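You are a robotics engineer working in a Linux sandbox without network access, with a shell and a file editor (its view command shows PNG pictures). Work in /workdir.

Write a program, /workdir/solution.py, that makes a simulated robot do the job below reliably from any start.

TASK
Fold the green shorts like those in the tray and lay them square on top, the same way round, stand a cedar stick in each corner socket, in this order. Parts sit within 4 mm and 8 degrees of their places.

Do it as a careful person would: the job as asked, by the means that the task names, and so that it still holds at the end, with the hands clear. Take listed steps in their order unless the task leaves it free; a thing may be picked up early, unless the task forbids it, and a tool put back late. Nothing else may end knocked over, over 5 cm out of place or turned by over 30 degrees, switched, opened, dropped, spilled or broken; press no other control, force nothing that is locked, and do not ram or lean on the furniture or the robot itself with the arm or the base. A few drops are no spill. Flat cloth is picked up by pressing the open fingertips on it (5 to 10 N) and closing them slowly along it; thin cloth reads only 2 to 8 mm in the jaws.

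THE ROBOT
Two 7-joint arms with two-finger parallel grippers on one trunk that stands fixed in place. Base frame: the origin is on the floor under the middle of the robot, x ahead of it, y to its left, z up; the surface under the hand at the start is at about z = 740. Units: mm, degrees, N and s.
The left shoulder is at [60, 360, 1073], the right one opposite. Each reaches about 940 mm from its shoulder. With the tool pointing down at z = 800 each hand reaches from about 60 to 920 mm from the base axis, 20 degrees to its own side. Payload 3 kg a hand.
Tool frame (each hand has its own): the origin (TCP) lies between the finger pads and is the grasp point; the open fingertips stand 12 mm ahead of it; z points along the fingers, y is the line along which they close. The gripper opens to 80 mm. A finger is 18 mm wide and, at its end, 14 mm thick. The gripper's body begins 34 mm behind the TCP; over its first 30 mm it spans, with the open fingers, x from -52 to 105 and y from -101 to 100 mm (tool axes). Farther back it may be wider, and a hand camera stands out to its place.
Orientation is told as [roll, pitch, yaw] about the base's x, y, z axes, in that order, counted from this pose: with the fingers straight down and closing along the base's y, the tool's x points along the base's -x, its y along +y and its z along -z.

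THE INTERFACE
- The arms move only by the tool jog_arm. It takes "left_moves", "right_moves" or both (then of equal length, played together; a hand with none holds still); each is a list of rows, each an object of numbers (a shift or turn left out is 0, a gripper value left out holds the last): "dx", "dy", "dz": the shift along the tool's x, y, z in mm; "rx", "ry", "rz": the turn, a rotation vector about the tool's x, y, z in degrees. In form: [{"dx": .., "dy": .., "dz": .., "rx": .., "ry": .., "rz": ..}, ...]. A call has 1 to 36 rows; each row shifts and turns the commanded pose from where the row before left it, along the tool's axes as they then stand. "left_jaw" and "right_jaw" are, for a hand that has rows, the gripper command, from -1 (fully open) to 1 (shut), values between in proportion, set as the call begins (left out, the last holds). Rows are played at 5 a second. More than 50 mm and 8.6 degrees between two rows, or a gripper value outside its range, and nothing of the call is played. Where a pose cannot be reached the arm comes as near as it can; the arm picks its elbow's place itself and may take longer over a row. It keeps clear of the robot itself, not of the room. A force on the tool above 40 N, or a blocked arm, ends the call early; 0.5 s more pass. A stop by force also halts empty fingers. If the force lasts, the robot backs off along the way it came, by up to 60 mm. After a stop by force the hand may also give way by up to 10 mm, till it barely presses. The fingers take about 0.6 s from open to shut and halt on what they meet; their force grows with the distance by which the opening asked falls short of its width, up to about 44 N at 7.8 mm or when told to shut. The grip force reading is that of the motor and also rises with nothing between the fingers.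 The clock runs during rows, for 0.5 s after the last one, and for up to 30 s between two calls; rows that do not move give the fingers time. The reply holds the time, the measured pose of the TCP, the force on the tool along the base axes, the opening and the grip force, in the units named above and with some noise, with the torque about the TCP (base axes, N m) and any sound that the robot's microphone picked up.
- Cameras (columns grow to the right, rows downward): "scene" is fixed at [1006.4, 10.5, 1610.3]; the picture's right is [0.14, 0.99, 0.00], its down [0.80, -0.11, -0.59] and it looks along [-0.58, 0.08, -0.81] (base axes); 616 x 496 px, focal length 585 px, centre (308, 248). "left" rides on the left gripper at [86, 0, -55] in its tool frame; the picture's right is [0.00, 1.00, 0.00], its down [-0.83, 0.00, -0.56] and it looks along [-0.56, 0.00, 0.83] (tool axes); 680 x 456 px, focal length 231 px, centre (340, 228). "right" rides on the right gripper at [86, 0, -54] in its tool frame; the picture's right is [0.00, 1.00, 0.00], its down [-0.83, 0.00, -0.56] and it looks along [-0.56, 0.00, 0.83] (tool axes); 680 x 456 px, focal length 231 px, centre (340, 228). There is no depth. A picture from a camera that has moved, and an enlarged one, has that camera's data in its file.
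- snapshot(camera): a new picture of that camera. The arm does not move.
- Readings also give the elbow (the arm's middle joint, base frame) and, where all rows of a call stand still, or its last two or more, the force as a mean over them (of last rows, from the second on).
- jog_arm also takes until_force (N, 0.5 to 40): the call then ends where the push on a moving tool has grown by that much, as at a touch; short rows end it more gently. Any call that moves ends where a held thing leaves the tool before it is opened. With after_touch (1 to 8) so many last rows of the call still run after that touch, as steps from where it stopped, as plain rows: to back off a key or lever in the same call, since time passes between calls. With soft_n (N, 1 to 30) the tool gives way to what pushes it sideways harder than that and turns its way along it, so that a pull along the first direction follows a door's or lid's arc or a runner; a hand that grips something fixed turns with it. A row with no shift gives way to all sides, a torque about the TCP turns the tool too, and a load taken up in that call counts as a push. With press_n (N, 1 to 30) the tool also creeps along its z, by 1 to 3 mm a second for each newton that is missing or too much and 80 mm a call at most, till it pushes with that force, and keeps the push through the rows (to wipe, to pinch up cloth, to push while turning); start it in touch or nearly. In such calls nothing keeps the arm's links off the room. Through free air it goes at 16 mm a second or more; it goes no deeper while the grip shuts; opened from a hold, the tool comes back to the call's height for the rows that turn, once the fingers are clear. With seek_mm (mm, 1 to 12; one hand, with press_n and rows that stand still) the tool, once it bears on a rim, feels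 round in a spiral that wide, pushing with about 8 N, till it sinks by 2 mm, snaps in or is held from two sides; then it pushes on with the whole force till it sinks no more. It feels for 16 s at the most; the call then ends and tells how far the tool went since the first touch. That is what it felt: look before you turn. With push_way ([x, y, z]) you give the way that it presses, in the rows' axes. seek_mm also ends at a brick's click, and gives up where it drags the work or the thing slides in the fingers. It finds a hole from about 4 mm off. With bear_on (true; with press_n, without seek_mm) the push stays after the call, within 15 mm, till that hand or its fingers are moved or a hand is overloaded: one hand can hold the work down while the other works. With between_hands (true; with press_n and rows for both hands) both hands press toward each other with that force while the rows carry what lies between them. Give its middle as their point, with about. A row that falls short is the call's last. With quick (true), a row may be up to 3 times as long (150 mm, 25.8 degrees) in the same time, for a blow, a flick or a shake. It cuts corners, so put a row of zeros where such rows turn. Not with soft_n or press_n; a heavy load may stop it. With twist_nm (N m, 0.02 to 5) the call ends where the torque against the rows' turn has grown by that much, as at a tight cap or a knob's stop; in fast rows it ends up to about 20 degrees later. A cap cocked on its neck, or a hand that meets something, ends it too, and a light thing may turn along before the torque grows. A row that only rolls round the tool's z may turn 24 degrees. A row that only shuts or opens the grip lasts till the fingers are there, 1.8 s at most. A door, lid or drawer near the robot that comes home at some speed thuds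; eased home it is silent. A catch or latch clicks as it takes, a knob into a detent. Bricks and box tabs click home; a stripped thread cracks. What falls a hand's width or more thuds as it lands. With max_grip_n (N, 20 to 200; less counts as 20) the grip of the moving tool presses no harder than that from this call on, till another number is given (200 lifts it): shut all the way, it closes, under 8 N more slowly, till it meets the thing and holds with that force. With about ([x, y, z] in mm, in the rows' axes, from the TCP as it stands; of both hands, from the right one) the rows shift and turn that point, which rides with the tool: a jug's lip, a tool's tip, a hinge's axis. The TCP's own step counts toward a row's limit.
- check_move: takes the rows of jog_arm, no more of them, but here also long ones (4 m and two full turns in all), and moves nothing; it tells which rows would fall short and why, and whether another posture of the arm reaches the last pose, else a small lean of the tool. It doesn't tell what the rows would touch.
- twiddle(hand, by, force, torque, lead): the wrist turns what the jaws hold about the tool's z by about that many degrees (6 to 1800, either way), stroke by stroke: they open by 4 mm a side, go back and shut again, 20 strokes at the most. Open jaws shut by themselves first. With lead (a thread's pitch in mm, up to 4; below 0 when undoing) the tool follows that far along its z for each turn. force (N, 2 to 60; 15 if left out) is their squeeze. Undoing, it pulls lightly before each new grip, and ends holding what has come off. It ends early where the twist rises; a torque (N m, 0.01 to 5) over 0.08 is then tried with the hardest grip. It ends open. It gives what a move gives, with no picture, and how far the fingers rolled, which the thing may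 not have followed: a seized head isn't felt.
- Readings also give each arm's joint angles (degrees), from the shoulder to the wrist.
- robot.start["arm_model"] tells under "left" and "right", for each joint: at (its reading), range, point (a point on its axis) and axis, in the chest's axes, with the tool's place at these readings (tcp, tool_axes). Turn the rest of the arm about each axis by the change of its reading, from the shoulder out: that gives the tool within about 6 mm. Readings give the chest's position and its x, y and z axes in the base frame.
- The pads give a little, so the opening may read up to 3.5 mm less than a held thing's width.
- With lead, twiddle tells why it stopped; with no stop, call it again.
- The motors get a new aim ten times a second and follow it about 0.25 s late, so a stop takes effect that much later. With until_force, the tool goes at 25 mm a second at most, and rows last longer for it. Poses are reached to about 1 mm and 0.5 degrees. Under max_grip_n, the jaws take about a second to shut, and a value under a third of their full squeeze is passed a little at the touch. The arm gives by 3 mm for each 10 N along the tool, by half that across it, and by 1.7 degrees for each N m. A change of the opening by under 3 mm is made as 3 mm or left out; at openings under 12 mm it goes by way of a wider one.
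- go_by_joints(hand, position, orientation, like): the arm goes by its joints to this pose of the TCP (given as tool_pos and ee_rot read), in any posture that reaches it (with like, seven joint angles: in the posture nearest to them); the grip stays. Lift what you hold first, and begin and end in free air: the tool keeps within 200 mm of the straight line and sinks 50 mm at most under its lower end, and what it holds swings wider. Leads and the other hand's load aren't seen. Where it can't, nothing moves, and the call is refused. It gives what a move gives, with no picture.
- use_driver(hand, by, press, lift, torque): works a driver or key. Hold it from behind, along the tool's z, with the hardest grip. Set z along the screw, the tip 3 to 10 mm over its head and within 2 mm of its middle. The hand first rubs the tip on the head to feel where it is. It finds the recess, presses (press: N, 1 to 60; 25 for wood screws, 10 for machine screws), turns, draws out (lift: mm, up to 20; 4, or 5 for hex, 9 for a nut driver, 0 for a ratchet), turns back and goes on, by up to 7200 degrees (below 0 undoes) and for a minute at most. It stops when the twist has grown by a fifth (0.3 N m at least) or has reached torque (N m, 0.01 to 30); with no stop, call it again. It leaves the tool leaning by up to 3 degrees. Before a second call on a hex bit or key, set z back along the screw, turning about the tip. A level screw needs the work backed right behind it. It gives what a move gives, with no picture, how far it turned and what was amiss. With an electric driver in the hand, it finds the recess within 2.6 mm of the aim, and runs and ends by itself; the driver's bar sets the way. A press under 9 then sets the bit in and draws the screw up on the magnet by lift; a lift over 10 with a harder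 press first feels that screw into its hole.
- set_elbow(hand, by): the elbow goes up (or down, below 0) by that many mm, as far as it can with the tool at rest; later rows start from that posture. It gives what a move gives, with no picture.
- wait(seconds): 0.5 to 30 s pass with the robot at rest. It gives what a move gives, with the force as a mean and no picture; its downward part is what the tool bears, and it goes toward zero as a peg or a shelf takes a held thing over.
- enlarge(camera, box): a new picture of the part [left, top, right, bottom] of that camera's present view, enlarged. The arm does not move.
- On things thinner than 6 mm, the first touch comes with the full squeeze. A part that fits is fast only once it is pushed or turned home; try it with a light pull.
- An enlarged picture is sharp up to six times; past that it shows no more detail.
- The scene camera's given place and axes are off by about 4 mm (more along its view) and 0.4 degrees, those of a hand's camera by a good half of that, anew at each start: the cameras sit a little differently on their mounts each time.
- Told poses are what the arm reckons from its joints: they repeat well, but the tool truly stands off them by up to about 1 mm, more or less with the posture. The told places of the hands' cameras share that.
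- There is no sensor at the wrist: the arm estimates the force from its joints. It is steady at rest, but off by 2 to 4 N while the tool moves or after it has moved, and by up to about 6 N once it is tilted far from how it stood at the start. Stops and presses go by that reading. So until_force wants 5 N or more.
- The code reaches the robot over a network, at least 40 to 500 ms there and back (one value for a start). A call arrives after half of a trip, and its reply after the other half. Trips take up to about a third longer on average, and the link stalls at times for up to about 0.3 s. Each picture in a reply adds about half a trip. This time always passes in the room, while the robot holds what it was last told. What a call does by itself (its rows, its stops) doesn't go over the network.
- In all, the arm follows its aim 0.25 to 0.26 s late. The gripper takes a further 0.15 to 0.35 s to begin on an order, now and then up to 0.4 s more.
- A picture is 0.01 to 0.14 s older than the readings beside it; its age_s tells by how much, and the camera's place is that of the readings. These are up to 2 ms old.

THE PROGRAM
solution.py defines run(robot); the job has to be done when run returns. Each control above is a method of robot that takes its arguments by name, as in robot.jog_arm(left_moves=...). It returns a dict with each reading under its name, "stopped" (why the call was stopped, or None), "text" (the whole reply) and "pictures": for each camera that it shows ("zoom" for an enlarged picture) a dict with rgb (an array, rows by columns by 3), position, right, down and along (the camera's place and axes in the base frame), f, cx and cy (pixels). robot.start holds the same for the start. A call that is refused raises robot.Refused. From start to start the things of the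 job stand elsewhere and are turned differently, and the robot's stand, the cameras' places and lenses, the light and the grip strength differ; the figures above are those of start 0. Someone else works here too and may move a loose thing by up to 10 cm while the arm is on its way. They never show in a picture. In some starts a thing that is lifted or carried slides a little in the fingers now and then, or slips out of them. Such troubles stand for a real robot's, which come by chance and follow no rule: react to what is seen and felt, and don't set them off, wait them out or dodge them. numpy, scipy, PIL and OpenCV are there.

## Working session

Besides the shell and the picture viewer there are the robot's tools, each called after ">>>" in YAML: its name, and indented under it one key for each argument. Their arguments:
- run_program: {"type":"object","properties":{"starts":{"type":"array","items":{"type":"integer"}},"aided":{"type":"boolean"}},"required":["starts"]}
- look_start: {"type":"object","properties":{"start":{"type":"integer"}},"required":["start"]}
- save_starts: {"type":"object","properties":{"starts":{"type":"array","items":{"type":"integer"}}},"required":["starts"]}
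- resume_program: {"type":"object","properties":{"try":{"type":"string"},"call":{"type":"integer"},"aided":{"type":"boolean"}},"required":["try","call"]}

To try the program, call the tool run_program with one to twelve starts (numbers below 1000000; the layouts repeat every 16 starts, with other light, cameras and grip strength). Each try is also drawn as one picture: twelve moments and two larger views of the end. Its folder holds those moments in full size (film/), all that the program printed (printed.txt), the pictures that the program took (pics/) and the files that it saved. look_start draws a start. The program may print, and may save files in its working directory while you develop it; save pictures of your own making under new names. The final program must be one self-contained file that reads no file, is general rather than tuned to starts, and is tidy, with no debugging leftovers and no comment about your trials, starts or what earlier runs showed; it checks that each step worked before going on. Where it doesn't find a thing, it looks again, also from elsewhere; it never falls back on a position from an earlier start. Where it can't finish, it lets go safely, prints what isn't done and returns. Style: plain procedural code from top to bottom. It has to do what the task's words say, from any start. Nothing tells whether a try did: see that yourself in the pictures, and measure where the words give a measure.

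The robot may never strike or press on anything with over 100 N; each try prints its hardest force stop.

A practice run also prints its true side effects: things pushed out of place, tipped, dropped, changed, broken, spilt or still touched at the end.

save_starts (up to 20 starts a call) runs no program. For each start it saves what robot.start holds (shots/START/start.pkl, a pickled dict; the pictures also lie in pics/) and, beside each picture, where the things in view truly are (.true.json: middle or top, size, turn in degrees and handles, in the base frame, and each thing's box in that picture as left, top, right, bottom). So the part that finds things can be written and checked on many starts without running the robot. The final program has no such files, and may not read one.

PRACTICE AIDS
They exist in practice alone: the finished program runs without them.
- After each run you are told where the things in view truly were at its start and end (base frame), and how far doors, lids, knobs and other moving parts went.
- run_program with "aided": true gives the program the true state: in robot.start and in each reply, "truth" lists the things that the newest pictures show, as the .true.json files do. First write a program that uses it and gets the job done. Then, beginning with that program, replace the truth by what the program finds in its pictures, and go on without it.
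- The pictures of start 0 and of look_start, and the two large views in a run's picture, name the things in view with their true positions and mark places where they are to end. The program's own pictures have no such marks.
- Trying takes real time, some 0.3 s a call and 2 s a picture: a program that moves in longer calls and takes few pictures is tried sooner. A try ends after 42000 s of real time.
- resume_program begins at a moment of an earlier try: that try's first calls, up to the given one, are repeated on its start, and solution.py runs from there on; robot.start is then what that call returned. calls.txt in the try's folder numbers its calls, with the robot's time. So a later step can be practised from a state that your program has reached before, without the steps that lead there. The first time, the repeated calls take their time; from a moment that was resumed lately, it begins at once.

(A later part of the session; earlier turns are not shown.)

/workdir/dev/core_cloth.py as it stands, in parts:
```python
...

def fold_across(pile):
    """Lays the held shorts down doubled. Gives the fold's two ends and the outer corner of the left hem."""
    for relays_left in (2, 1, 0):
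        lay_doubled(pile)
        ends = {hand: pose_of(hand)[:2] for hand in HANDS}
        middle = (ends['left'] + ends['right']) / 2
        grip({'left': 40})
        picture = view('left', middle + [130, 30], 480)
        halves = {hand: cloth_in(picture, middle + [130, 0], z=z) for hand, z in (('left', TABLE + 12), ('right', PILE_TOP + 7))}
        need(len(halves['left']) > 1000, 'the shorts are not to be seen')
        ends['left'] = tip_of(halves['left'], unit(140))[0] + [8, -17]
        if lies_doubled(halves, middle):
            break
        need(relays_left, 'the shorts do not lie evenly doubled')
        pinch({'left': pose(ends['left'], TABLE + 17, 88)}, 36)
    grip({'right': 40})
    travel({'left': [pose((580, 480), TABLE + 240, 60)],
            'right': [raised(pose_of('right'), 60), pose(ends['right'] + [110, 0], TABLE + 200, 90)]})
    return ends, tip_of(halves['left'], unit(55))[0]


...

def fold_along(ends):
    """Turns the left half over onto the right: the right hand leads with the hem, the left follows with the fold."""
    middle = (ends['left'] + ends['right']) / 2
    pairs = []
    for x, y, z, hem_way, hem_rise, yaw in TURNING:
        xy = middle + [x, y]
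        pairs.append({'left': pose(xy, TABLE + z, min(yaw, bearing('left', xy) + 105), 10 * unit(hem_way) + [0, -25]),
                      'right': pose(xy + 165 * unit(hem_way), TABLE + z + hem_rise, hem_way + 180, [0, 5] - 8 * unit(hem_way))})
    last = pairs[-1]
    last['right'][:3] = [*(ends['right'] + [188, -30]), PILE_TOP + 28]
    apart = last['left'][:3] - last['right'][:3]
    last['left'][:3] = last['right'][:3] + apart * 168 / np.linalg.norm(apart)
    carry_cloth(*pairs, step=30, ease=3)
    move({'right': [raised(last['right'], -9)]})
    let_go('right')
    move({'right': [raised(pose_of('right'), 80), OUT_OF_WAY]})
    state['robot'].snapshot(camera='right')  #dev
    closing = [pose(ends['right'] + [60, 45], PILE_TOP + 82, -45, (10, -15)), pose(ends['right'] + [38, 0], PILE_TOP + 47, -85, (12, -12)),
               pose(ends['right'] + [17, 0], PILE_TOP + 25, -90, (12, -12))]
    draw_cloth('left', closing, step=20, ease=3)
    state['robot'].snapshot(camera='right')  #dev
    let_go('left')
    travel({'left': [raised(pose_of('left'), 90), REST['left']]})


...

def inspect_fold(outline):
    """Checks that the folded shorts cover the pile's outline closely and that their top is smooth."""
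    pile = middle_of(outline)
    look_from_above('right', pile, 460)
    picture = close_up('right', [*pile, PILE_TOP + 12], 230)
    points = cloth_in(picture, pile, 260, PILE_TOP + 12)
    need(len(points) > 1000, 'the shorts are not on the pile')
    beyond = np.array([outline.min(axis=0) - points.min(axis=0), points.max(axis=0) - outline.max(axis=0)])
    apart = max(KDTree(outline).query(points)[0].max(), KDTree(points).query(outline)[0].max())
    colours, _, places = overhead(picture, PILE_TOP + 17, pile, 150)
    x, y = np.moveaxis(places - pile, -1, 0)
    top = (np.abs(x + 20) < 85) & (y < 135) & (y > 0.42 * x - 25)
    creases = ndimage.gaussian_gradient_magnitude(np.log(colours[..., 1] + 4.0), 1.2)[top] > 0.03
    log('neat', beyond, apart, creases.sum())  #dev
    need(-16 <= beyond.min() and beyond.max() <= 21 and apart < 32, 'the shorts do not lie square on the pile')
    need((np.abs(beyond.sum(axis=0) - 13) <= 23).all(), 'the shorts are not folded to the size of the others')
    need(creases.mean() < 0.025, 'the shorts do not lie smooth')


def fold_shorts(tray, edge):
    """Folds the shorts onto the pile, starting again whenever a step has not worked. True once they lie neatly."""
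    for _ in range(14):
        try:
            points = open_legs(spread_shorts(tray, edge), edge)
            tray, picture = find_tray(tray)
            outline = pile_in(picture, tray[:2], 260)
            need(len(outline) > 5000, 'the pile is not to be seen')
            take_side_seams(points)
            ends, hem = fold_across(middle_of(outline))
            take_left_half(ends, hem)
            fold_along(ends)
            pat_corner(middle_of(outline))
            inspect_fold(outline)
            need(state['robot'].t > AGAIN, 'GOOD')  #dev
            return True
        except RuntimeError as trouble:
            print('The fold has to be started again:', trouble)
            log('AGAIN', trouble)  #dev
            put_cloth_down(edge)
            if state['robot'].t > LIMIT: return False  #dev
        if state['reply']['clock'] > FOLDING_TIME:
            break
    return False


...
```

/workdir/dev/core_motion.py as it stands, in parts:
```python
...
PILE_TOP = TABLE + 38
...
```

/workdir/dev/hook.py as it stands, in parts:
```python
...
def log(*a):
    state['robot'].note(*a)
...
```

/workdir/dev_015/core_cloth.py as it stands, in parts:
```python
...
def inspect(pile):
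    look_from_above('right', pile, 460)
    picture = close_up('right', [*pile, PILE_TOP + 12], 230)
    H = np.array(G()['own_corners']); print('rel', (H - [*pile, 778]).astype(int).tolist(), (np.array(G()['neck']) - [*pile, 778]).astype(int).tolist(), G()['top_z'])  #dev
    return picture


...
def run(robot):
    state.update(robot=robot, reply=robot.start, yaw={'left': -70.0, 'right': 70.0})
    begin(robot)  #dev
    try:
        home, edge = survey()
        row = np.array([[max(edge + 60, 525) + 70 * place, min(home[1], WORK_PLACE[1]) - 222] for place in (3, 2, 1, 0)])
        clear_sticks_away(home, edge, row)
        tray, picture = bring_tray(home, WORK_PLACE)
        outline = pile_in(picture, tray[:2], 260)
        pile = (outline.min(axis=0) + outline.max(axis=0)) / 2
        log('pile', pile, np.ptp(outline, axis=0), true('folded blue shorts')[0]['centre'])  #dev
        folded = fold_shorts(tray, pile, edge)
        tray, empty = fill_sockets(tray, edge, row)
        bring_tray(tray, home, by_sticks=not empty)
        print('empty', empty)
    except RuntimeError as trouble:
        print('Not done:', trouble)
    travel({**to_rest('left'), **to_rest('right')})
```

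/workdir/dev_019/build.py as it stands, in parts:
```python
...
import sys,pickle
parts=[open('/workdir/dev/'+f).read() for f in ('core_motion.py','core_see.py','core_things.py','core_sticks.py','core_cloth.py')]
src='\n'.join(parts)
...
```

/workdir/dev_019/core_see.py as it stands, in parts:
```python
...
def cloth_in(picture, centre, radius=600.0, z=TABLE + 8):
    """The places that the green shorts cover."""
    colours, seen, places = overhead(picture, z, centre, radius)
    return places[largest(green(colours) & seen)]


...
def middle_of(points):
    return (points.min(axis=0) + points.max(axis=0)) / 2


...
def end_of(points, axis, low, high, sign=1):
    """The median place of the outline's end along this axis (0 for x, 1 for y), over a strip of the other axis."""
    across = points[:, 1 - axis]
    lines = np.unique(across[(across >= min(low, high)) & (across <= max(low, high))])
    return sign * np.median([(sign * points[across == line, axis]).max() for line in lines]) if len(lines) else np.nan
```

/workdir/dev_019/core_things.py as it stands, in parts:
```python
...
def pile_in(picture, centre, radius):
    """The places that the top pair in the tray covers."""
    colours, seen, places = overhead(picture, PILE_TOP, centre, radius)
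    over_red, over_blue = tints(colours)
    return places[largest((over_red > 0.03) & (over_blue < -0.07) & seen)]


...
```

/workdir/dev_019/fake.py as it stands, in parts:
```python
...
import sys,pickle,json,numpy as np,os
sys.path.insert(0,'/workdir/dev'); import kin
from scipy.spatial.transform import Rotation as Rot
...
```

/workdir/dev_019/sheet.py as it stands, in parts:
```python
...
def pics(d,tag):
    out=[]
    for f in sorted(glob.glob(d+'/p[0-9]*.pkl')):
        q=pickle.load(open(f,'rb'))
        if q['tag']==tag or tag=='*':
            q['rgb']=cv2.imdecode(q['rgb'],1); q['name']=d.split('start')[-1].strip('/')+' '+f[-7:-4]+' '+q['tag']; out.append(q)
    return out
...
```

View /workdir/tmp/a.png

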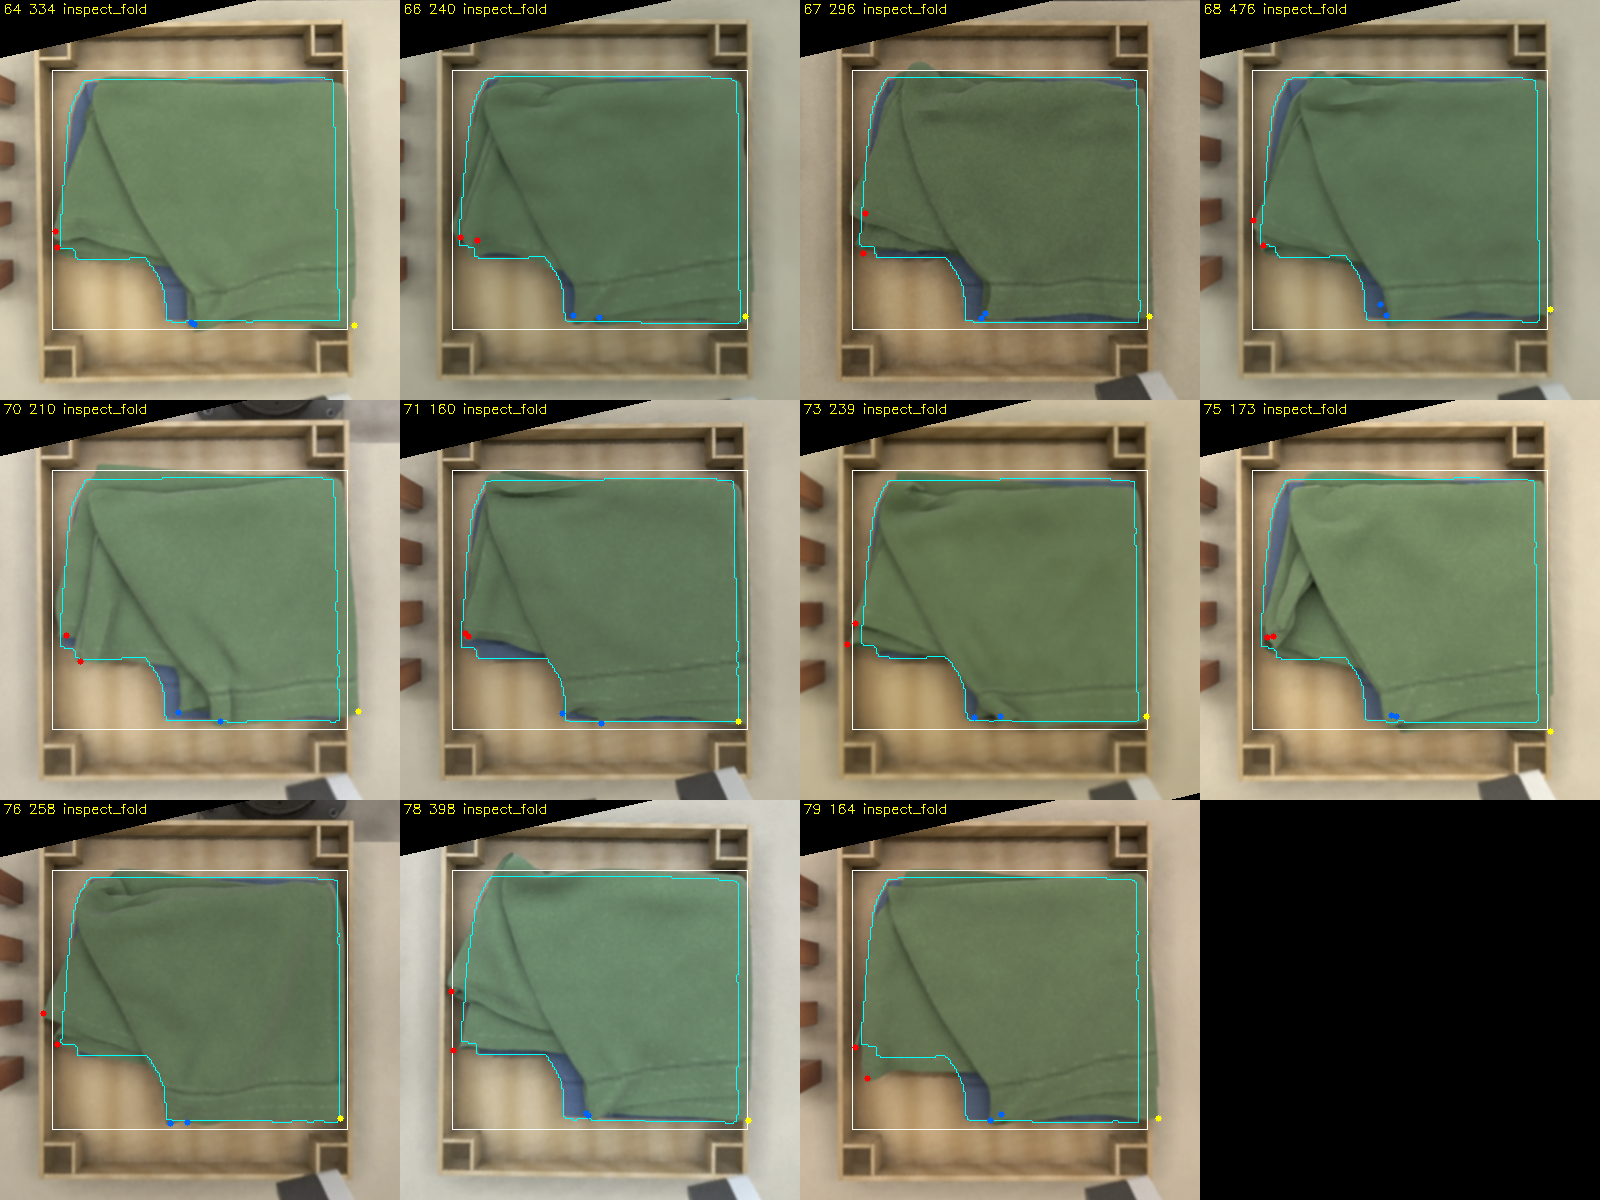

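```bash
cd /workdir && cat > tmp/h3.py <<'EOF'
import sys,glob,re; sys.path.insert(0,'/workdir/dev')
from sheet import *
exec('\n'.join(open('/workdir/dev/'+f).read() for f in ('core_motion.py','core_see.py','core_things.py','core_cloth.py')))
I=lambda a:np.round(a).astype(int).tolist()
for d in sorted(glob.glob('runs/'+sys.argv[1]+'_*')):
    s=''
    for p in pics(d,'*'):
        g=[t for t in p['truth'] or [] if 'own_corners' in t]; b=[t for t in p['truth'] or [] if t['name']=='folded blue shorts']
        if p['tag']=='find_tray':
            o=pile_in(p,np.array([630,-235.]),260)
            if len(o)>15000: out=o; c=middle_of(o); off=b[0]['centre'][:2]-c
        if p['tag']=='fold_across':
            C=np.array(g[0]['own_corners']); up=C[:2,1].argmax(); wu=2+C[2:,1].argmax(); Sr=p['hands']['right'][:2]
            s=f"{p['name'][:6]} off{I(off)} S{I(Sr-c)} lo{I(C[1-up,:2]-c)} aim{I(Sr-c+[188,-30])} up"
        if p['tag']=='fold_along' and g: s+=str(I(np.array(g[0]['own_corners'])[up]-[*c,778]))
        if p['tag']=='inspect_fold':
            P=cloth_in(p,c,260,PILE_TOP+12)-c; C=np.array(g[0]['own_corners'])-[*c,778]
            print((s+f" -> {I(C[up])} lo{I(C[1-up,:2])} W{I(C[wu])} box{I(P.min(0))}{I(P.max(0))} out{I(end_of(P,0,-110,130,-1)-P[:,0].min())} top{g[0]['top_z']:.0f}").replace(', ',','))
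EOF
python tmp/h3.py 020; python dev/sheet.py tmp/a.png 4 420 fold_along:-2,fold_along:-1 runs/020_start{78,67,75,76,79,66}
```

```text
64 153 off[-1,-2] S[-130,-96] lo[57,-152] aim[58,-126] up[19,-130,15][0,-152,13] -> [-18,-167,-1] lo[47,-164] W[121,-43,26] box[-156,-174][130,150] out28 top819
64 302 off[-1,-3] S[-131,-94] lo[57,-140] aim[57,-124] up[49,-129,15][33,-156,14] -> [34,-155,13] lo[51,-153] W[134,-6,22] box[-132,-158][138,166] out4 top815
66 208 off[-1,-4] S[-129,-97] lo[45,-146] aim[59,-127] up[46,-129,9][44,-132,18] -> [44,-132,18] lo[40,-150] W[124,-28,24] box[-136,-160][132,164] out6 top816
67 164 off[4,-4] S[-131,-97] lo[48,-151] aim[57,-127] up[61,-137,13][59,-143,30] -> [61,-142,27] lo[43,-157] W[140,5,14] box[-144,-160][136,170] out10 top817
67 264 off[4,-4] S[-131,-96] lo[58,-148] aim[57,-126] up[33,-128,17][16,-145,13] -> [14,-145,9] lo[57,-147] W[122,-16,29] box[-146,-160][128,162] out16 top823
68 343 off[-2,-5] S[-130,-90] lo[61,-136] aim[58,-120] up[58,-131,13][54,-127,33] -> [55,-126,32] lo[61,-147] W[123,4,21] box[-134,-146][128,170] out2 top821
68 444 off[-2,-5] S[-132,-89] lo[36,-128] aim[56,-119] up[48,-125,21][22,-158,14] -> [22,-158,14] lo[49,-147] W[124,-15,34] box[-138,-156][134,162] out10 top820
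70 177 off[2,-4] S[-132,-97] lo[36,-142] aim[56,-127] up[64,-127,2][65,-129,20] -> [66,-129,17] lo[38,-144] W[131,22,20] box[-146,-156][134,168] out10 top814
71 127 off[3,-3] S[-131,-90] lo[40,-140] aim[57,-120] up[46,-128,15][38,-141,26] -> [39,-141,26] lo[36,-145] W[122,-40,12] box[-140,-146][132,160] out12 top815
73 206 off[-1,-4] S[-130,-95] lo[53,-159] aim[58,-125] up[41,-130,15][25,-155,18] -> [25,-155,18] lo[48,-164] W[125,0,31] box[-136,-160][134,156] out10 top824
75 140 off[4,-3] S[-130,-85] lo[54,-139] aim[58,-115] up[50,-129,22][37,-135,30] -> [39,-136,27] lo[40,-142] W[124,-9,56] box[-138,-146][140,162] out8 top834
76 127 off[3,-1] S[-131,-94] lo[51,-148] aim[57,-124] up[51,-134,23][29,-171,3] -> [29,-171,2] lo[45,-163] W[139,2,43] box[-140,-176][146,168] out14 top821
76 226 off[3,0] S[-132,-94] lo[55,-146] aim[56,-124] up[41,-130,15][15,-168,0] -> [15,-168,1] lo[48,-153] W[133,-32,16] box[-140,-166][132,154] out12 top829
78 139 off[1,-6] S[-131,-90] lo[60,-151] aim[57,-120] up[53,-129,12][49,-144,19] -> [49,-144,19] lo[56,-158] W[130,3,18] box[-136,-154][130,172] out8 top813
78 265 off[1,-6] S[-131,-91] lo[66,-128] aim[57,-121] up[53,-126,17][47,-142,23] -> [47,-142,23] lo[62,-145] W[140,34,18] box[-142,-140][144,178] out12 top819
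78 366 off[1,-6] S[-131,-95] lo[57,-152] aim[57,-125] up[26,-118,18][-11,-161,8] -> [-9,-160,6] lo[54,-157] W[124,-12,31] box[-156,-164][128,162] out18 top818
79 131 off[4,-3] S[-131,-92] lo[52,-150] aim[57,-122] up[66,-131,4][83,-143,17] -> [84,-142,14] lo[51,-155] W[130,-10,25] box[-140,-154][130,168] out8 top815
```

View /workdir/tmp/a.png

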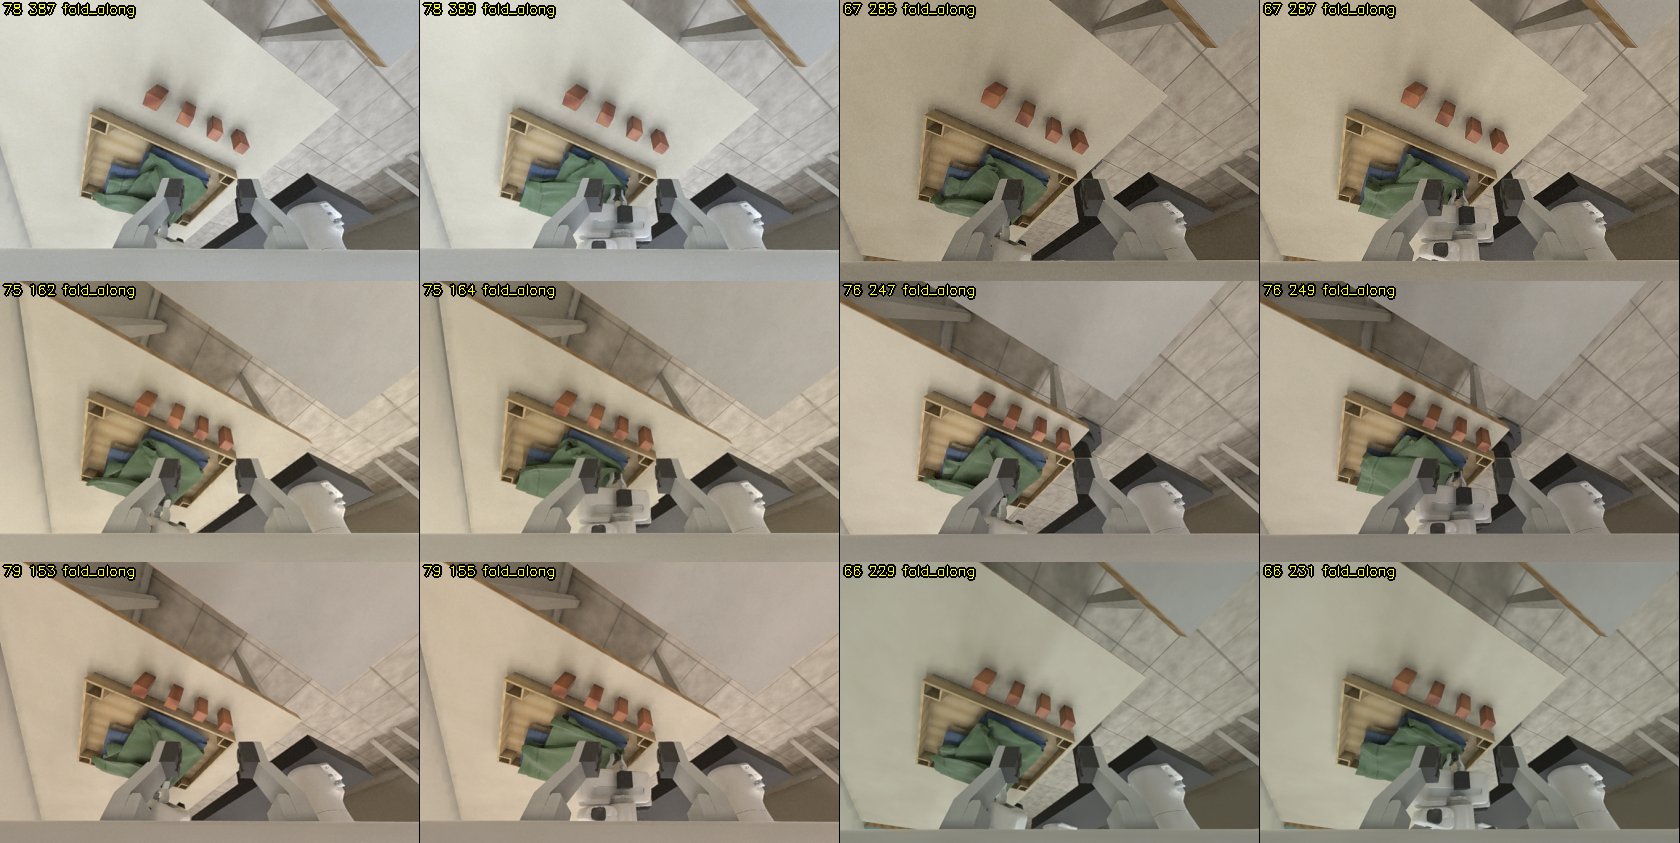

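```bash
cd /workdir && ls runs/020_start75/film/ && python - <<'EOF'
import cv2,glob,numpy as np
for f in sorted(glob.glob('runs/020_start75/film/*.png'))[-3:]: print(f,cv2.imread(f).shape)
print(cv2.imread('runs/020_start75/film.png').shape)
EOF
```

```text
00_0s.png
01_27s.png
02_52s.png
03_85s.png
04_118s.png
05_150s.png
06_197s.png
07_250s.png
08_305s.png
09_398s.png
10_499s.png
11_600s.png
runs/020_start75/film/09_398s.png (400, 640, 3)
runs/020_start75/film/10_499s.png (400, 640, 3)
runs/020_start75/film/11_600s.png (400, 640, 3)
(1000, 1280, 3)
```

View /workdir/runs/020_start75/film.png

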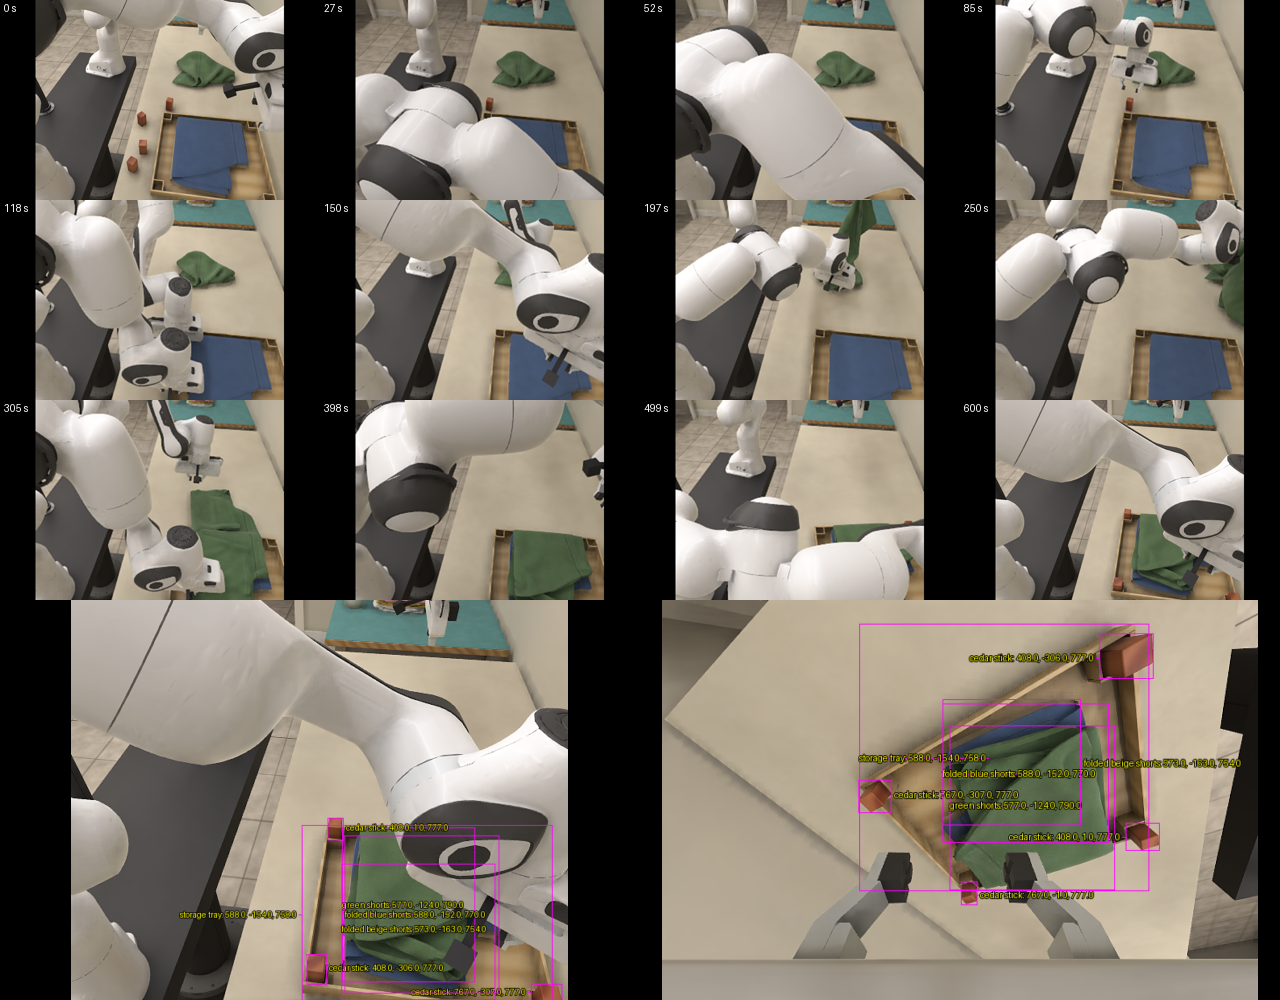

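```bash
cd /workdir && python - <<'EOF'
import sys,glob; sys.path.insert(0,'dev')
from sheet import *
for r in ('015','016','017','018'):
  print(r,[(p['name'][:6],[t['top_z'] for t in p['truth'] if 'own_corners' in t]) for d in glob.glob(f'runs/{r}_*') for p in pics(d,'inspect_fold')])
p=pics('runs/020_start75','inspect_fold')[-1]
for t in p['truth']:
    if 'shorts' in t['name']: print(t)
for d in sorted(glob.glob('runs/020_*')):
    print(d[-2:],[(p['tag'][:6],int(t['top_z'])) for p in pics(d,'*') if p['tag'] in('fold_across','fold_along','inspect_fold') for t in p['truth'] if 'own_corners' in t][-4:], [int(t['top_z']) for t in pics(d,'find_tray')[-1]['truth'] if 'own_corners' in t])
EOF
grep -n "pat_corner" runs/020_start75/log.txt | cut -c1-200
```

```text
015 []
016 [('8 246 ', [820.0]), ('2 187 ', [824.0]), ('2 291 ', [820.0]), ('4 181 ', [833.0]), ('4 275 ', [829.0]), ('12 198', [831.0]), ('15 186', [818.0]), ('11 186', [829.0]), ('11 275', [831.0]), ('7 194 ', [833.0]), ('7 283 ', [829.0]), ('0 211 ', [826.0])]
017 []
018 []
{'name': 'green shorts', 'centre': [634.0, -203.0, 790.0], 'corners': [[782.0, -62.0, 778.0], [518.0, -76.0, 797.0], [506.0, -323.0, 789.0], [696.0, -371.0, 790.0]], 'top_z': 834.0, 'own_corners': [[682.0, -370.0, 796.0], [681.0, -364.0, 805.0], [766.0, -237.0, 834.0], [767.0, -232.0, 798.0]], 'lies_open': 0.3, 'neck': [783.0, -66.0, 786.0]}
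{'name': 'folded blue shorts', 'centre': [646.0, -231.0, 770.0], 'size': [317.0, 278.0, 16.0], 'yaw': -89.0, 'tilt': 0, 'foot_top_z': [762.0, 778.0]}
{'name': 'folded beige shorts', 'centre': [630.0, -242.0, 754.0], 'size': [317.0, 278.0, 16.0], 'yaw': -90.0, 'tilt': 0, 'foot_top_z': [743.0, 764.0]}
64 [('fold_a', 803), ('fold_a', 863), ('fold_a', 822), ('inspec', 815)] [815]
66 [('fold_a', 802), ('fold_a', 862), ('fold_a', 821), ('inspec', 816)] [816]
67 [('fold_a', 804), ('fold_a', 869), ('fold_a', 841), ('inspec', 823)] [823]
68 [('fold_a', 810), ('fold_a', 865), ('fold_a', 820), ('inspec', 820)] [820]
70 [('fold_a', 808), ('fold_a', 860), ('fold_a', 823), ('inspec', 814)] [814]
71 [('fold_a', 811), ('fold_a', 874), ('fold_a', 827), ('inspec', 815)] [815]
72 [('fold_a', 810), ('fold_a', 810), ('fold_a', 810)] [785]
73 [('fold_a', 808), ('fold_a', 874), ('fold_a', 824), ('inspec', 824)] [824]
75 [('fold_a', 818), ('fold_a', 868), ('fold_a', 835), ('inspec', 834)] [833]
76 [('fold_a', 804), ('fold_a', 862), ('fold_a', 834), ('inspec', 829)] [827]
78 [('fold_a', 801), ('fold_a', 877), ('fold_a', 822), ('inspec', 818)] [817]
79 [('fold_a', 807), ('fold_a', 869), ('fold_a', 818), ('inspec', 815)] [815]
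192:169 t=390.9 jog_arm <pat_corner> {'right_jaw': 0.5} | R[13] [542.5, -104.0, 900.8] [-0.1, 0.4, 90.0] F[1.0, 0.4, -0.2] w20.0 q[-25, 24, 54, 126, -29, 42, -41]
193:170 t=392.3 jog_arm <pat_corner> {} | R[4] [543.2, -103.7, 811.9] [0.0, -0.1, 90.2] F[0.3, 1.7, 0.4] w20.0 q[-16, 34, 42, 124, -41, 35, -34]
194:171 t=393.5 jog_arm <pat_corner> {'press_n': 6, 'right_jaw': 0.5} | R[3] [542.7, -103.6, 807.0] [0.0, -0.1, 90.2] F[0.1, 0.5, 1.6] w20.0 q[-15, 35, 41, 124, -42, 34, -33]
```

```bash
cd /workdir && python - <<'EOF'
import re,glob,numpy as np
for d in sorted(glob.glob('runs/020_*')):
    out=d[-2:]+':'; last=''; ctx=''
    for l in open(d+'/log.txt'):
        m=re.search(r'<(\w+)>',l)
        if not m: continue
        h=re.findall(r'[LR]\[\d+\] (\[.*?\]) \[.*?\] F(\[.*?\]) w([\d.]+)',l)
        if len(h)==2:
            sp=np.linalg.norm(np.subtract(eval(h[0][0]),eval(h[1][0]))); s=f"{sp:.0f}({-eval(h[0][1])[1]:.0f},{eval(h[1][1])[1]:.0f})"+('!' if min(float(h[0][2]),float(h[1][2]))<1 else '')
        if m[1]=='tighten':
            if last!='tighten': ctx=last
            if ctx!='lay_by_corners': out+=(f' | {ctx[0]} {prev}' if last!='tighten' else '')+' '+s
        last=m[1]
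        if len(h)==2: prev=s
    print(out)
EOF
python dev/sheet.py tmp/a.png 5 340 open_legs runs/020_start{72,68,73,76,70}
```

```text
64: | l 493(2,2) 534(4,4) | o 317(2,2) 319(3,5) | l 485(1,2) 533(6,5)
66: | l 487(1,1) 532(4,4)
67: | o 284(-1,0) 290(3,4) 292(5,6) | l 460(0,2) 534(5,4) | l 498(2,2) 535(3,2)
68: | o 294(1,-2) 304(3,1) 305(3,1) 306(4,2) | l 448(-1,-1) 478(2,1) 483(4,3) 484(5,4) | o 315(-2,-2) 326(0,-1) 330(4,3) | l 456(-0,-0) 490(3,4) 493(4,4) | o 321(-1,-2) 330(4,2) 333(6,4) | l 465(-0,0) 509(2,1) 537(-2,-1)! | l 481(-2,0) 516(2,2) 519(3,4) 521(4,5) | l 484(0,-0) 520(2,3) 525(4,3)
70: | o 296(0,-4) 303(3,-2) 303(4,-3) 303(4,-2) | l 482(1,-3) 531(4,1) 534(6,3)
71: | l 488(1,2) 525(4,7)
72: | o 296(-1,-2) 312(-1,2) 336(-2,-1)! | o 303(0,-2) 314(2,2) 338(-0,-1)! | l 475(-2,-1) 513(-0,1) 519(2,4) 522(1,4) | l 506(-1,-2) 517(-1,2) 521(1,2) 522(2,3) | l 504(-1,-0) 524(2,3) 526(2,4) 526(2,3) | o 309(-3,-3) 323(-0,-1) 326(1,0) 332(4,5) | o 279(-2,-2) 289(-1,1) 291(0,2) 293(2,3)
73: | o 274(-1,2) 281(0,4) 285(0,6) 287(-0,6) | l 418(-5,2) 441(-4,0) 470(0,2) 475(-1,4) | o 314(1,2) 319(1,5) 321(2,6) | l 491(-2,2) 531(0,2) 534(1,4)
75: | o 312(-0,3) 319(3,5) | l 481(2,3) 522(4,5) | l 500(-1,3) 516(5,3)
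76: | o 314(-1,2) 319(3,4) | l 497(0,2) 534(1,2) | l 506(-0,1) 535(3,3)
78: | l 478(-0,3) 523(3,4) | l 493(1,0) 533(4,5) | l 515(0,2) 532(5,5) | l 512(1,2) 529(5,4) | o 306(2,4) 309(4,6) | l 486(2,1) 531(6,6)
79: | o 290(-2,3) 298(1,4) 301(2,5) | l 463(-1,1) 521(1,4) 528(4,6)
```

View /workdir/tmp/a.png

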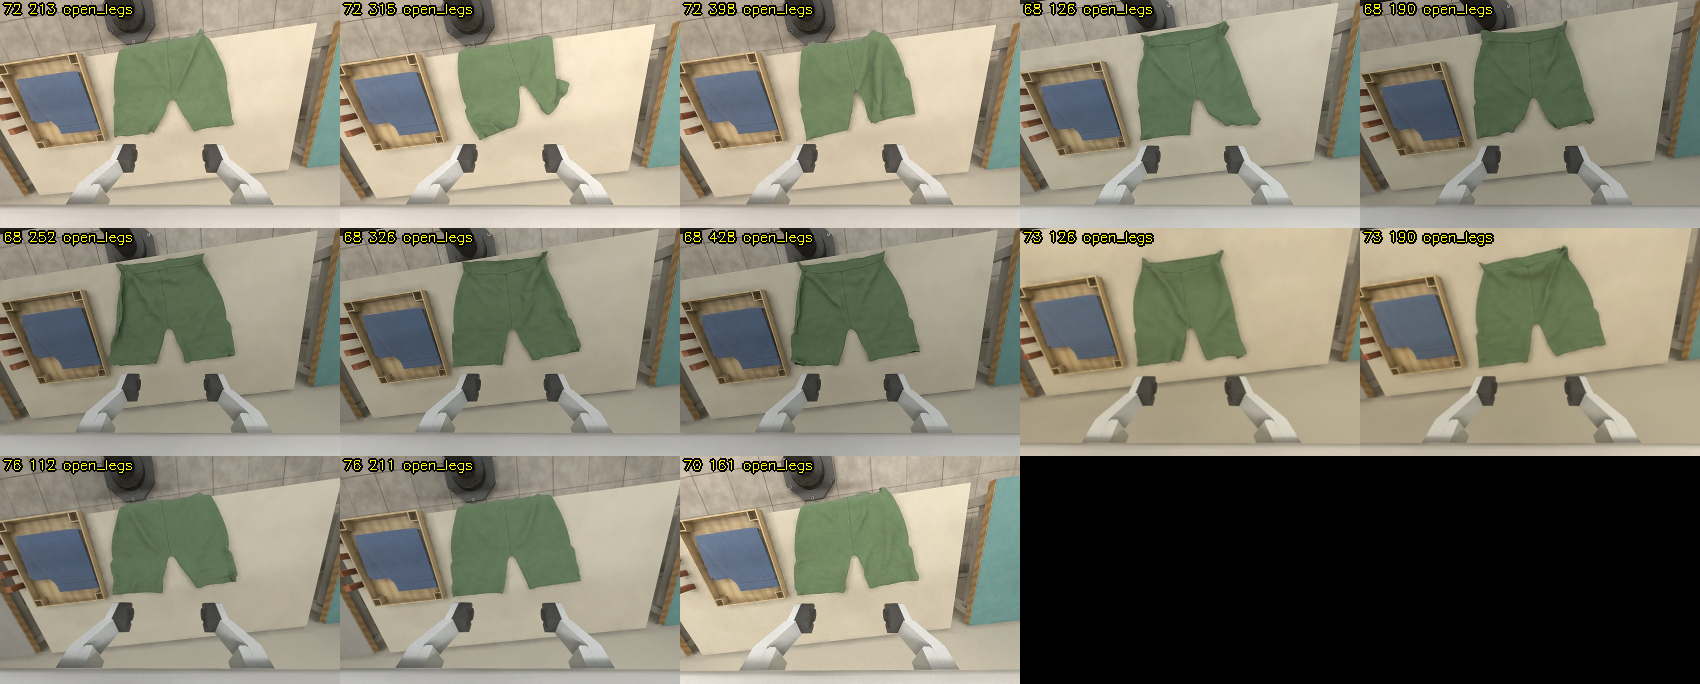

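```bash
cd /workdir && grep -h "STOP" runs/020_start*/log.txt | sed -E 's/.*<([a-z_]+)>.*STOP stopped in row [0-9]+/\1/' | cut -c1-90 | sed -E 's/[0-9]+/N/g' | sort | uniq -c | sort -rn | head -20; grep -B1 -A2 "STOP" runs/020_start{68,71,73,78,79}/log.txt | grep -B1 -A2 "press_n.*STOP" | cut -c15-330 | head -40; grep -c go_by_joints runs/020_start*/log.txt | tr '\n' ' '; grep -h '!!' runs/020_start*/log.txt | sed -E 's/.*<([a-z_]+)>.*!!/\1/' | sed -E 's/[0-9.]+/N/g' | cut -c1-150 | sort | uniq -c | sort -rn | head
```

```text
     45 set_stick_down (right hand): the force on the tool changed by as much as was a
     28 tighten (right hand): the force on the tool changed by as much as was a
     24 tighten (left hand): the force on the tool changed by as much as was as
     20 feel_into_socket (right hand): the force on the tool changed by as much as was a
     19 set_stick_down (right hand): the force on the tool changed by as much as was 
     10 tighten (right hand): the force on the tool changed by as much as was 
     10 tighten (left hand): the force on the tool changed by as much as was a
      5 pinch_take_first_corner (left hand): the force on the tool passed its limit at N N (th
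      4 carry_stick (right hand): the held thing left the tool; the commanded pose  !! stopped in 
      3 carry_stick (right hand): the held thing left the tool; the commanded pose !! stopped in r
      2 tighten (left hand): the held thing left the tool; the commanded pose i !! stopped in row 
      2 pinch_open_legs (right hand): the held thing left the tool; the commanded pose  !! stopped
      1 tighten (right hand): the held thing left the tool; the commanded pose  !! stopped in row 
      1 pinch_take_left_half (right hand): the force on the tool passed its limit at N N (t
      1 fold_along (right hand): the held thing left the tool; the commanded pose  !! stopped in r
68/log.txt-76 t=156.7 jog_arm <pinch_take_first_corner> {'press_n': 7, 'left_jaw': -0.5} | L[4] [560.6, 267.1, 753.5] [-0.2, 0.3, -90.9] F[-0.3, 0.9, 5.8] w59.6 q[10, 30, 0, 132, -1, 17, -79]
68/log.txt:77 t=158.2 jog_arm <pinch_take_first_corner> {'press_n': 7, 'max_grip_n': 100, 'left_jaw': 1.0} | L[5] [561.0, 267.0, 752.4] [-0.1, 0.3, -91.3] F[0.4, 1.1, 0.3] w3.1 q[10, 30, 0, 132, -1, 17, -79] STOP stopped in row 1 (left hand): the force on the tool passed its limit at 40 N (th
68/log.txt-78 t=159.4 jog_arm <pinch_take_first_corner> {} | L[3] [561.0, 267.0, 782.4] [-0.1, 0.2, -91.3] F[-0.1, 1.0, -1.2] w3.1 q[9, 25, 0, 134, -1, 20, -79]
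68/log.txt-79 t=160.6 jog_arm <spread_shorts> {} | R[3] [609.9, -320.5, 1000.7] [0.1, 0.1, 60.0] F[-0.1, -0.7, 1.3] w35.9 q[-25, 6, 29, 122, -3, 52, -53]

71/log.txt-81 t=182.5 jog_arm <pinch_take_first_corner> {'press_n': 7, 'left_jaw': -0.5} | L[4] [589.8, 264.8, 752.2] [0.0, 0.0, -82.3] F[-2.7, 1.5, 7.6] w59.7 q[10, 33, 0, 126, 0, 19, -72]
71/log.txt:82 t=183.7 jog_arm <pinch_take_first_corner> {'press_n': 7, 'max_grip_n': 100, 'left_jaw': 1.0} | L[5] [588.6, 264.5, 753.3] [-0.1, 0.0, -82.3] F[-0.3, 0.9, 1.0] w24.6 q[10, 33, 0, 127, 0, 20, -72] STOP stopped in row 1 (left hand): the force on the tool passed its limit at 40 N (th
71/log.txt-83 t=185.0 jog_arm <pinch_take_first_corner> {} | L[3] [589.7, 264.6, 782.3] [-0.1, 0.0, -82.3] F[0.7, 1.7, -1.1] w3.9 q[10, 28, 0, 128, 0, 23, -72]
71/log.txt-84 t=186.5 jog_arm <spread_shorts> {} | R[3] [610.1, -319.4, 1000.1] [-0.1, 0.1, 60.0] F[-0.1, 1.2, -1.6] w35.9 q[-32, 6, 37, 123, -5, 51, -52]

71/log.txt-133 t=325.8 jog_arm <pinch_take_left_half> {'press_n': 7, 'right_jaw': -0.15} | R[4] [701.5, 245.3, 756.4] [0.3, 36.5, -143.7] F[-1.2, 3.4, 6.9] w46.0 q[36, 93, 25, 24, -43, 29, -157] !! right hand out of reach, approached as far as the arm can: row 3 (row 3: the arm is stretched; short by 0.0 mm and 0.0
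71/log.txt:134 t=327.0 jog_arm <pinch_take_left_half> {'press_n': 7, 'max_grip_n': 100, 'right_jaw': 1.0} | R[5] [702.5, 244.7, 755.4] [0.0, 36.4, -143.9] F[-0.9, 2.0, -1.9] w2.3 q[36, 93, 22, 25, -40, 28, -157] STOP stopped in row 1 (right hand): the force on the tool passed its limit at 40 N (t
71/log.txt-135 t=328.3 jog_arm <pinch_take_left_half> {} | R[3] [702.3, 243.7, 785.0] [0.1, 36.4, -143.9] F[1.4, 3.3, -3.1] w2.3 q[33, 82, 21, 42, -45, 24, -150]
71/log.txt-136 t=331.5 jog_arm <draw_cloth> {} | R[12] [660.2, 91.2, 795.0] [-9.9, 0.2, 143.9] F[-0.2, 0.8, -1.7] w2.0 q[18, 55, 22, 81, -24, 37, -94]

73/log.txt-157 t=365.5 jog_arm <pinch_take_first_corner> {'press_n': 7, 'left_jaw': -0.5} | L[4] [446.9, 245.6, 752.1] [0.0, 0.1, 57.5] F[-2.9, 0.4, 10.2] w60.2 q[24, 22, -4, 151, 16, 6, 61]
73/log.txt:158 t=366.7 jog_arm <pinch_take_first_corner> {'press_n': 7, 'max_grip_n': 100, 'left_jaw': 1.0} | L[5] [448.7, 245.0, 752.4] [0.1, 0.2, 57.4] F[-1.5, 2.7, -0.8] w25.8 q[24, 22, -4, 151, 15, 6, 61] STOP stopped in row 1 (left hand): the force on the tool passed its limit at 45 N (th
73/log.txt-159 t=368.0 jog_arm <pinch_take_first_corner> {} | L[3] [448.8, 245.5, 781.7] [0.1, 0.2, 57.5] F[-1.6, 3.3, -4.3] w2.8 q[27, 16, -8, 153, 13, 10, 63]
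73/log.txt-160 t=369.3 jog_arm <spread_shorts> {} | R[3] [610.0, -319.7, 999.4] [0.1, 0.0, 60.1] F[0.4, 2.0, -1.4] w60.2 q[-8, 5, 12, 123, -1, 51, -54]

78/log.txt-81 t=165.7 jog_arm <pinch_take_first_corner> {'press_n': 7, 'left_jaw': -0.5} | L[4] [534.8, 278.0, 752.5] [0.0, 0.1, -95.3] F[0.8, 0.0, 7.7] w60.2 q[13, 28, -2, 137, 4, 13, -88]
78/log.txt:82 t=166.7 jog_arm <pinch_take_first_corner> {'press_n': 7, 'max_grip_n': 100, 'left_jaw': 1.0} | L[5] [534.5, 277.6, 752.6] [-0.1, 0.0, -95.4] F[0.8, 0.2, 1.3] w10.9 q[12, 28, -2, 137, 4, 14, -89] STOP stopped in row 1 (left hand): the force on the tool passed its limit at 40 N (th
78/log.txt-83 t=167.8 jog_arm <pinch_take_first_corner> {} | L[3] [534.0, 278.2, 781.9] [-0.1, 0.0, -95.4] F[1.4, 1.2, 0.3] w3.7 q[13, 23, -2, 139, 3, 17, -88]
78/log.txt-84 t=169.0 jog_arm <spread_shorts> {} | R[3] [609.9, -320.2, 999.6] [0.3, 0.1, 60.0] F[-1.2, 0.4, -0.9] w36.0 q[-15, 5, 19, 122, -2, 52, -54]

79/log.txt-81 t=170.4 jog_arm <pinch_take_first_corner> {'press_n': 7, 'left_jaw': -0.5} | L[4] [561.1, 296.5, 751.7] [-0.1, 0.0, -92.9] F[-1.0, 2.7, 6.0] w59.7 q[5, 30, 1, 133, -3, 16, -83]
79/log.txt:82 t=172.3 jog_arm <pinch_take_first_corner> {'press_n': 7, 'max_grip_n': 100, 'left_jaw': 1.0} | L[5] [559.5, 296.7, 751.9] [-0.1, 0.1, -93.0] F[-1.1, 1.2, 0.3] w4.3 q[5, 30, 1, 133, -3, 16, -83] STOP stopped in row 1 (left hand): the force on the tool passed its limit at 40 N (th
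79/log.txt-83 t=173.5 jog_arm <pinch_take_first_corner> {} | L[3] [560.2, 296.5, 781.3] [-0.1, 0.0, -93.0] F[-1.8, 0.7, -1.4] w4.3 q[4, 25, 2, 135, -2, 19, -83]
79/log.txt-84 t=174.7 jog_arm <spread_shorts> {} | R[3] [610.5, -320.4, 1000.0] [-0.1, -0.1, 60.0] F[0.6, 2.1, -1.1] w35.9 q[-8, 5, 12, 123, -1, 51, -54]
runs/020_start64/log.txt:1 runs/020_start66/log.txt:1 runs/020_start67/log.txt:2 runs/020_start68/log.txt:3 runs/020_start70/log.txt:2 runs/020_start71/log.txt:1 runs/020_start72/log.txt:2 runs/020_start73/log.txt:3 runs/020_start75/log.txt:1 runs/020_start76/log.txt:0 runs/020_start78/log.txt:2 runs/020_start79/log.txt:2       7 carry_stick stopped in row N (right hand): the held thing left the tool; the commanded pose is now the measured one
      2 tighten stopped in row N (left hand): the held thing left the tool; the commanded pose is now the measured one
      2 pinch_open_legs stopped in row N (right hand): the held thing left the tool; the commanded pose is now the measured one
      1 tighten stopped in row N (right hand): the held thing left the tool; the commanded pose is now the measured one
      1 pinch_take_left_half right hand out of reach, approached as far as the arm can: row N (row N: the arm is stretched; short by N mm and N degrees)
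      1 fold_along stopped in row N (right hand): the held thing left the tool; the commanded pose is now the measured one
      1 find_tray right hand out of reach, approached as far as the arm can: row N (row N: joint N, N at its end (N is at the shoulder); short by N mm and N d
```

```bash
cd /workdir && grep -h "passed its limit" runs/01[4569]_start*/log.txt runs/020_start*/log.txt | sed -E 's/.*<([a-z_]+)> (\{[^}]*\}).*limit at ([0-9]+).*/\3 \1 \2/' | cut -c1-100 | sort -n | uniq -c; grep -B3 -A3 "fold_along.*STOP" runs/020_start*/log.txt | cut -c15-200; for s in 64 66 67 68 70 71 72 73 75 76 78 79; do echo $s $(grep "carry_stick.*held thing" runs/020_start$s/log.txt | sed -E 's/^([0-9]+) t=([0-9.]+).*R\[([0-9]+)\] (\[[^]]*\]).*stopped in row ([0-9]+).*/t\2 row\5of\3 \4;/'); done
```

```text
      1 21 t=51.0 jog_arm {'press_n': 7, 'max_grip_n': 100, 'left_jaw': 1.0} | L[5] [558.1, 247.0, 752.8] [-
      3 40 carry_stick {}
      9 40 pinch_take_first_corner {'press_n': 7, 'max_grip_n': 100, 'left_jaw': 1.0}
      2 40 pinch_take_left_half {'press_n': 7, 'max_grip_n': 100, 'right_jaw': 1.0}
      2 40 pinch_take_left_half {'press_n': 7, 'right_jaw': -0.15}
      1 40 pinch_take_second_corner {'press_n': 7, 'right_jaw': -0.3}
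      1 41 carry_stick {}
      1 45 pinch_spread_shorts {}
      1 45 pinch_take_first_corner {'press_n': 7, 'max_grip_n': 100, 'left_jaw': 1.0}
      1 46 carry_stick {}
      2 48 carry_stick {}
      2 49 carry_stick {}
      1 49 pinch_take_first_corner {'press_n': 7, 'max_grip_n': 100, 'left_jaw': 1.0}
      1 50 carry_stick {}
      2 52 carry_stick {}
      1 53 pinch_take_second_corner {}
      2 54 carry_stick {}
      1 55 carry_stick {}
      1 57 carry_stick {}
      1 58 pinch_take_first_corner {}
      1 59 carry_stick {}
      1 60 carry_stick {}
      1 68 pinch_spread_shorts {}
      1 72 pinch_take_first_corner {}
      1 107 t=256.0 jog_arm {'press_n': 7, 'max_grip_n': 100, 'left_jaw': 1.0, 'right_jaw': 1.0} | L[5] [523
      1 109 t=254.0 jog_arm {'press_n': 7, 'max_grip_n': 100, 'left_jaw': 1.0} | L[5] [526.2, 186.4, 756.8] 
      1 212 lay_doubled {}
78/log.txt-379 t=892.5 jog_arm <pinch_take_left_half> {'press_n': 7, 'max_grip_n': 100, 'left_jaw': 1.0} | L[5] [522.5, 189.3, 755.9] [-0.7, 12.0, 87.6] F[1.3, 0.0, 5.8] w2.4 q[29, 29, -
78/log.txt-380 t=893.7 jog_arm <pinch_take_left_half> {} | L[3] [520.7, 189.8, 781.8] [-0.7, 12.0, 87.6] F[1.6, -1.8, -0.1] w2.4 q[31, 24, -9, 136, 47, 20, 66]
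78/log.txt-381 t=898.9 jog_arm <fold_along> {} | L[23] [597.5, -243.0, 859.8] [-25.3, -21.5, -24.9] F[4.1, -2.0, -2.8] w2.7 q[40, 52, 9, 80, 26, 21, -7] | R[23] [705.0, -355.5, 807.4] [-
78/log.txt:382 t=900.0 jog_arm <fold_along> {} | R[2] [708.3, -357.1, 796.9] [-3.5, -11.3, 135.4] F[0.4, -1.0, 0.3] w0.0 q[-51, 69, 62, 94, -55, 62, -108] STOP stopped in row 2 (right ha
78/log.txt-383 t=901.1 jog_arm <let_go> {'right_jaw': 0.5} | R[1] [708.4, -357.0, 797.0] [-3.5, -11.3, 135.4] F[0.5, -0.7, 0.3] w20.1 q[-51, 69, 62, 94, -55, 62, -108]
78/log.txt-384 t=902.1 jog_arm <let_go> {} | R[2] [708.2, -356.7, 809.1] [-3.5, -11.3, 135.3] F[0.0, -1.6, 0.5] w20.1 q[-52, 68, 63, 95, -54, 63, -108]
78/log.txt-385 t=903.3 jog_arm <let_go> {'right_jaw': 0.0} | R[1] [708.2, -356.6, 809.1] [-3.5, -11.3, 135.3] F[0.0, -1.4, 0.5] w40.1 q[-52, 68, 63, 95, -54, 63, -108]
64
66 t27.6 row7of13 [522.4, -473.4, 802.4]; t118.8 row10of18 [472.9, -249.0, 803.7];
67
68
70
71
72
73 t71.2 row14of30 [274.1, -338.0, 802.6];
75
76 t757.5 row5of17 [524.0, -402.4, 837.4]; t819.0 row5of18 [731.9, -481.4, 871.1];
78 t976.5 row5of15 [711.3, -520.4, 837.5]; t998.7 row15of15 [824.8, -438.3, 838.1];
79
```

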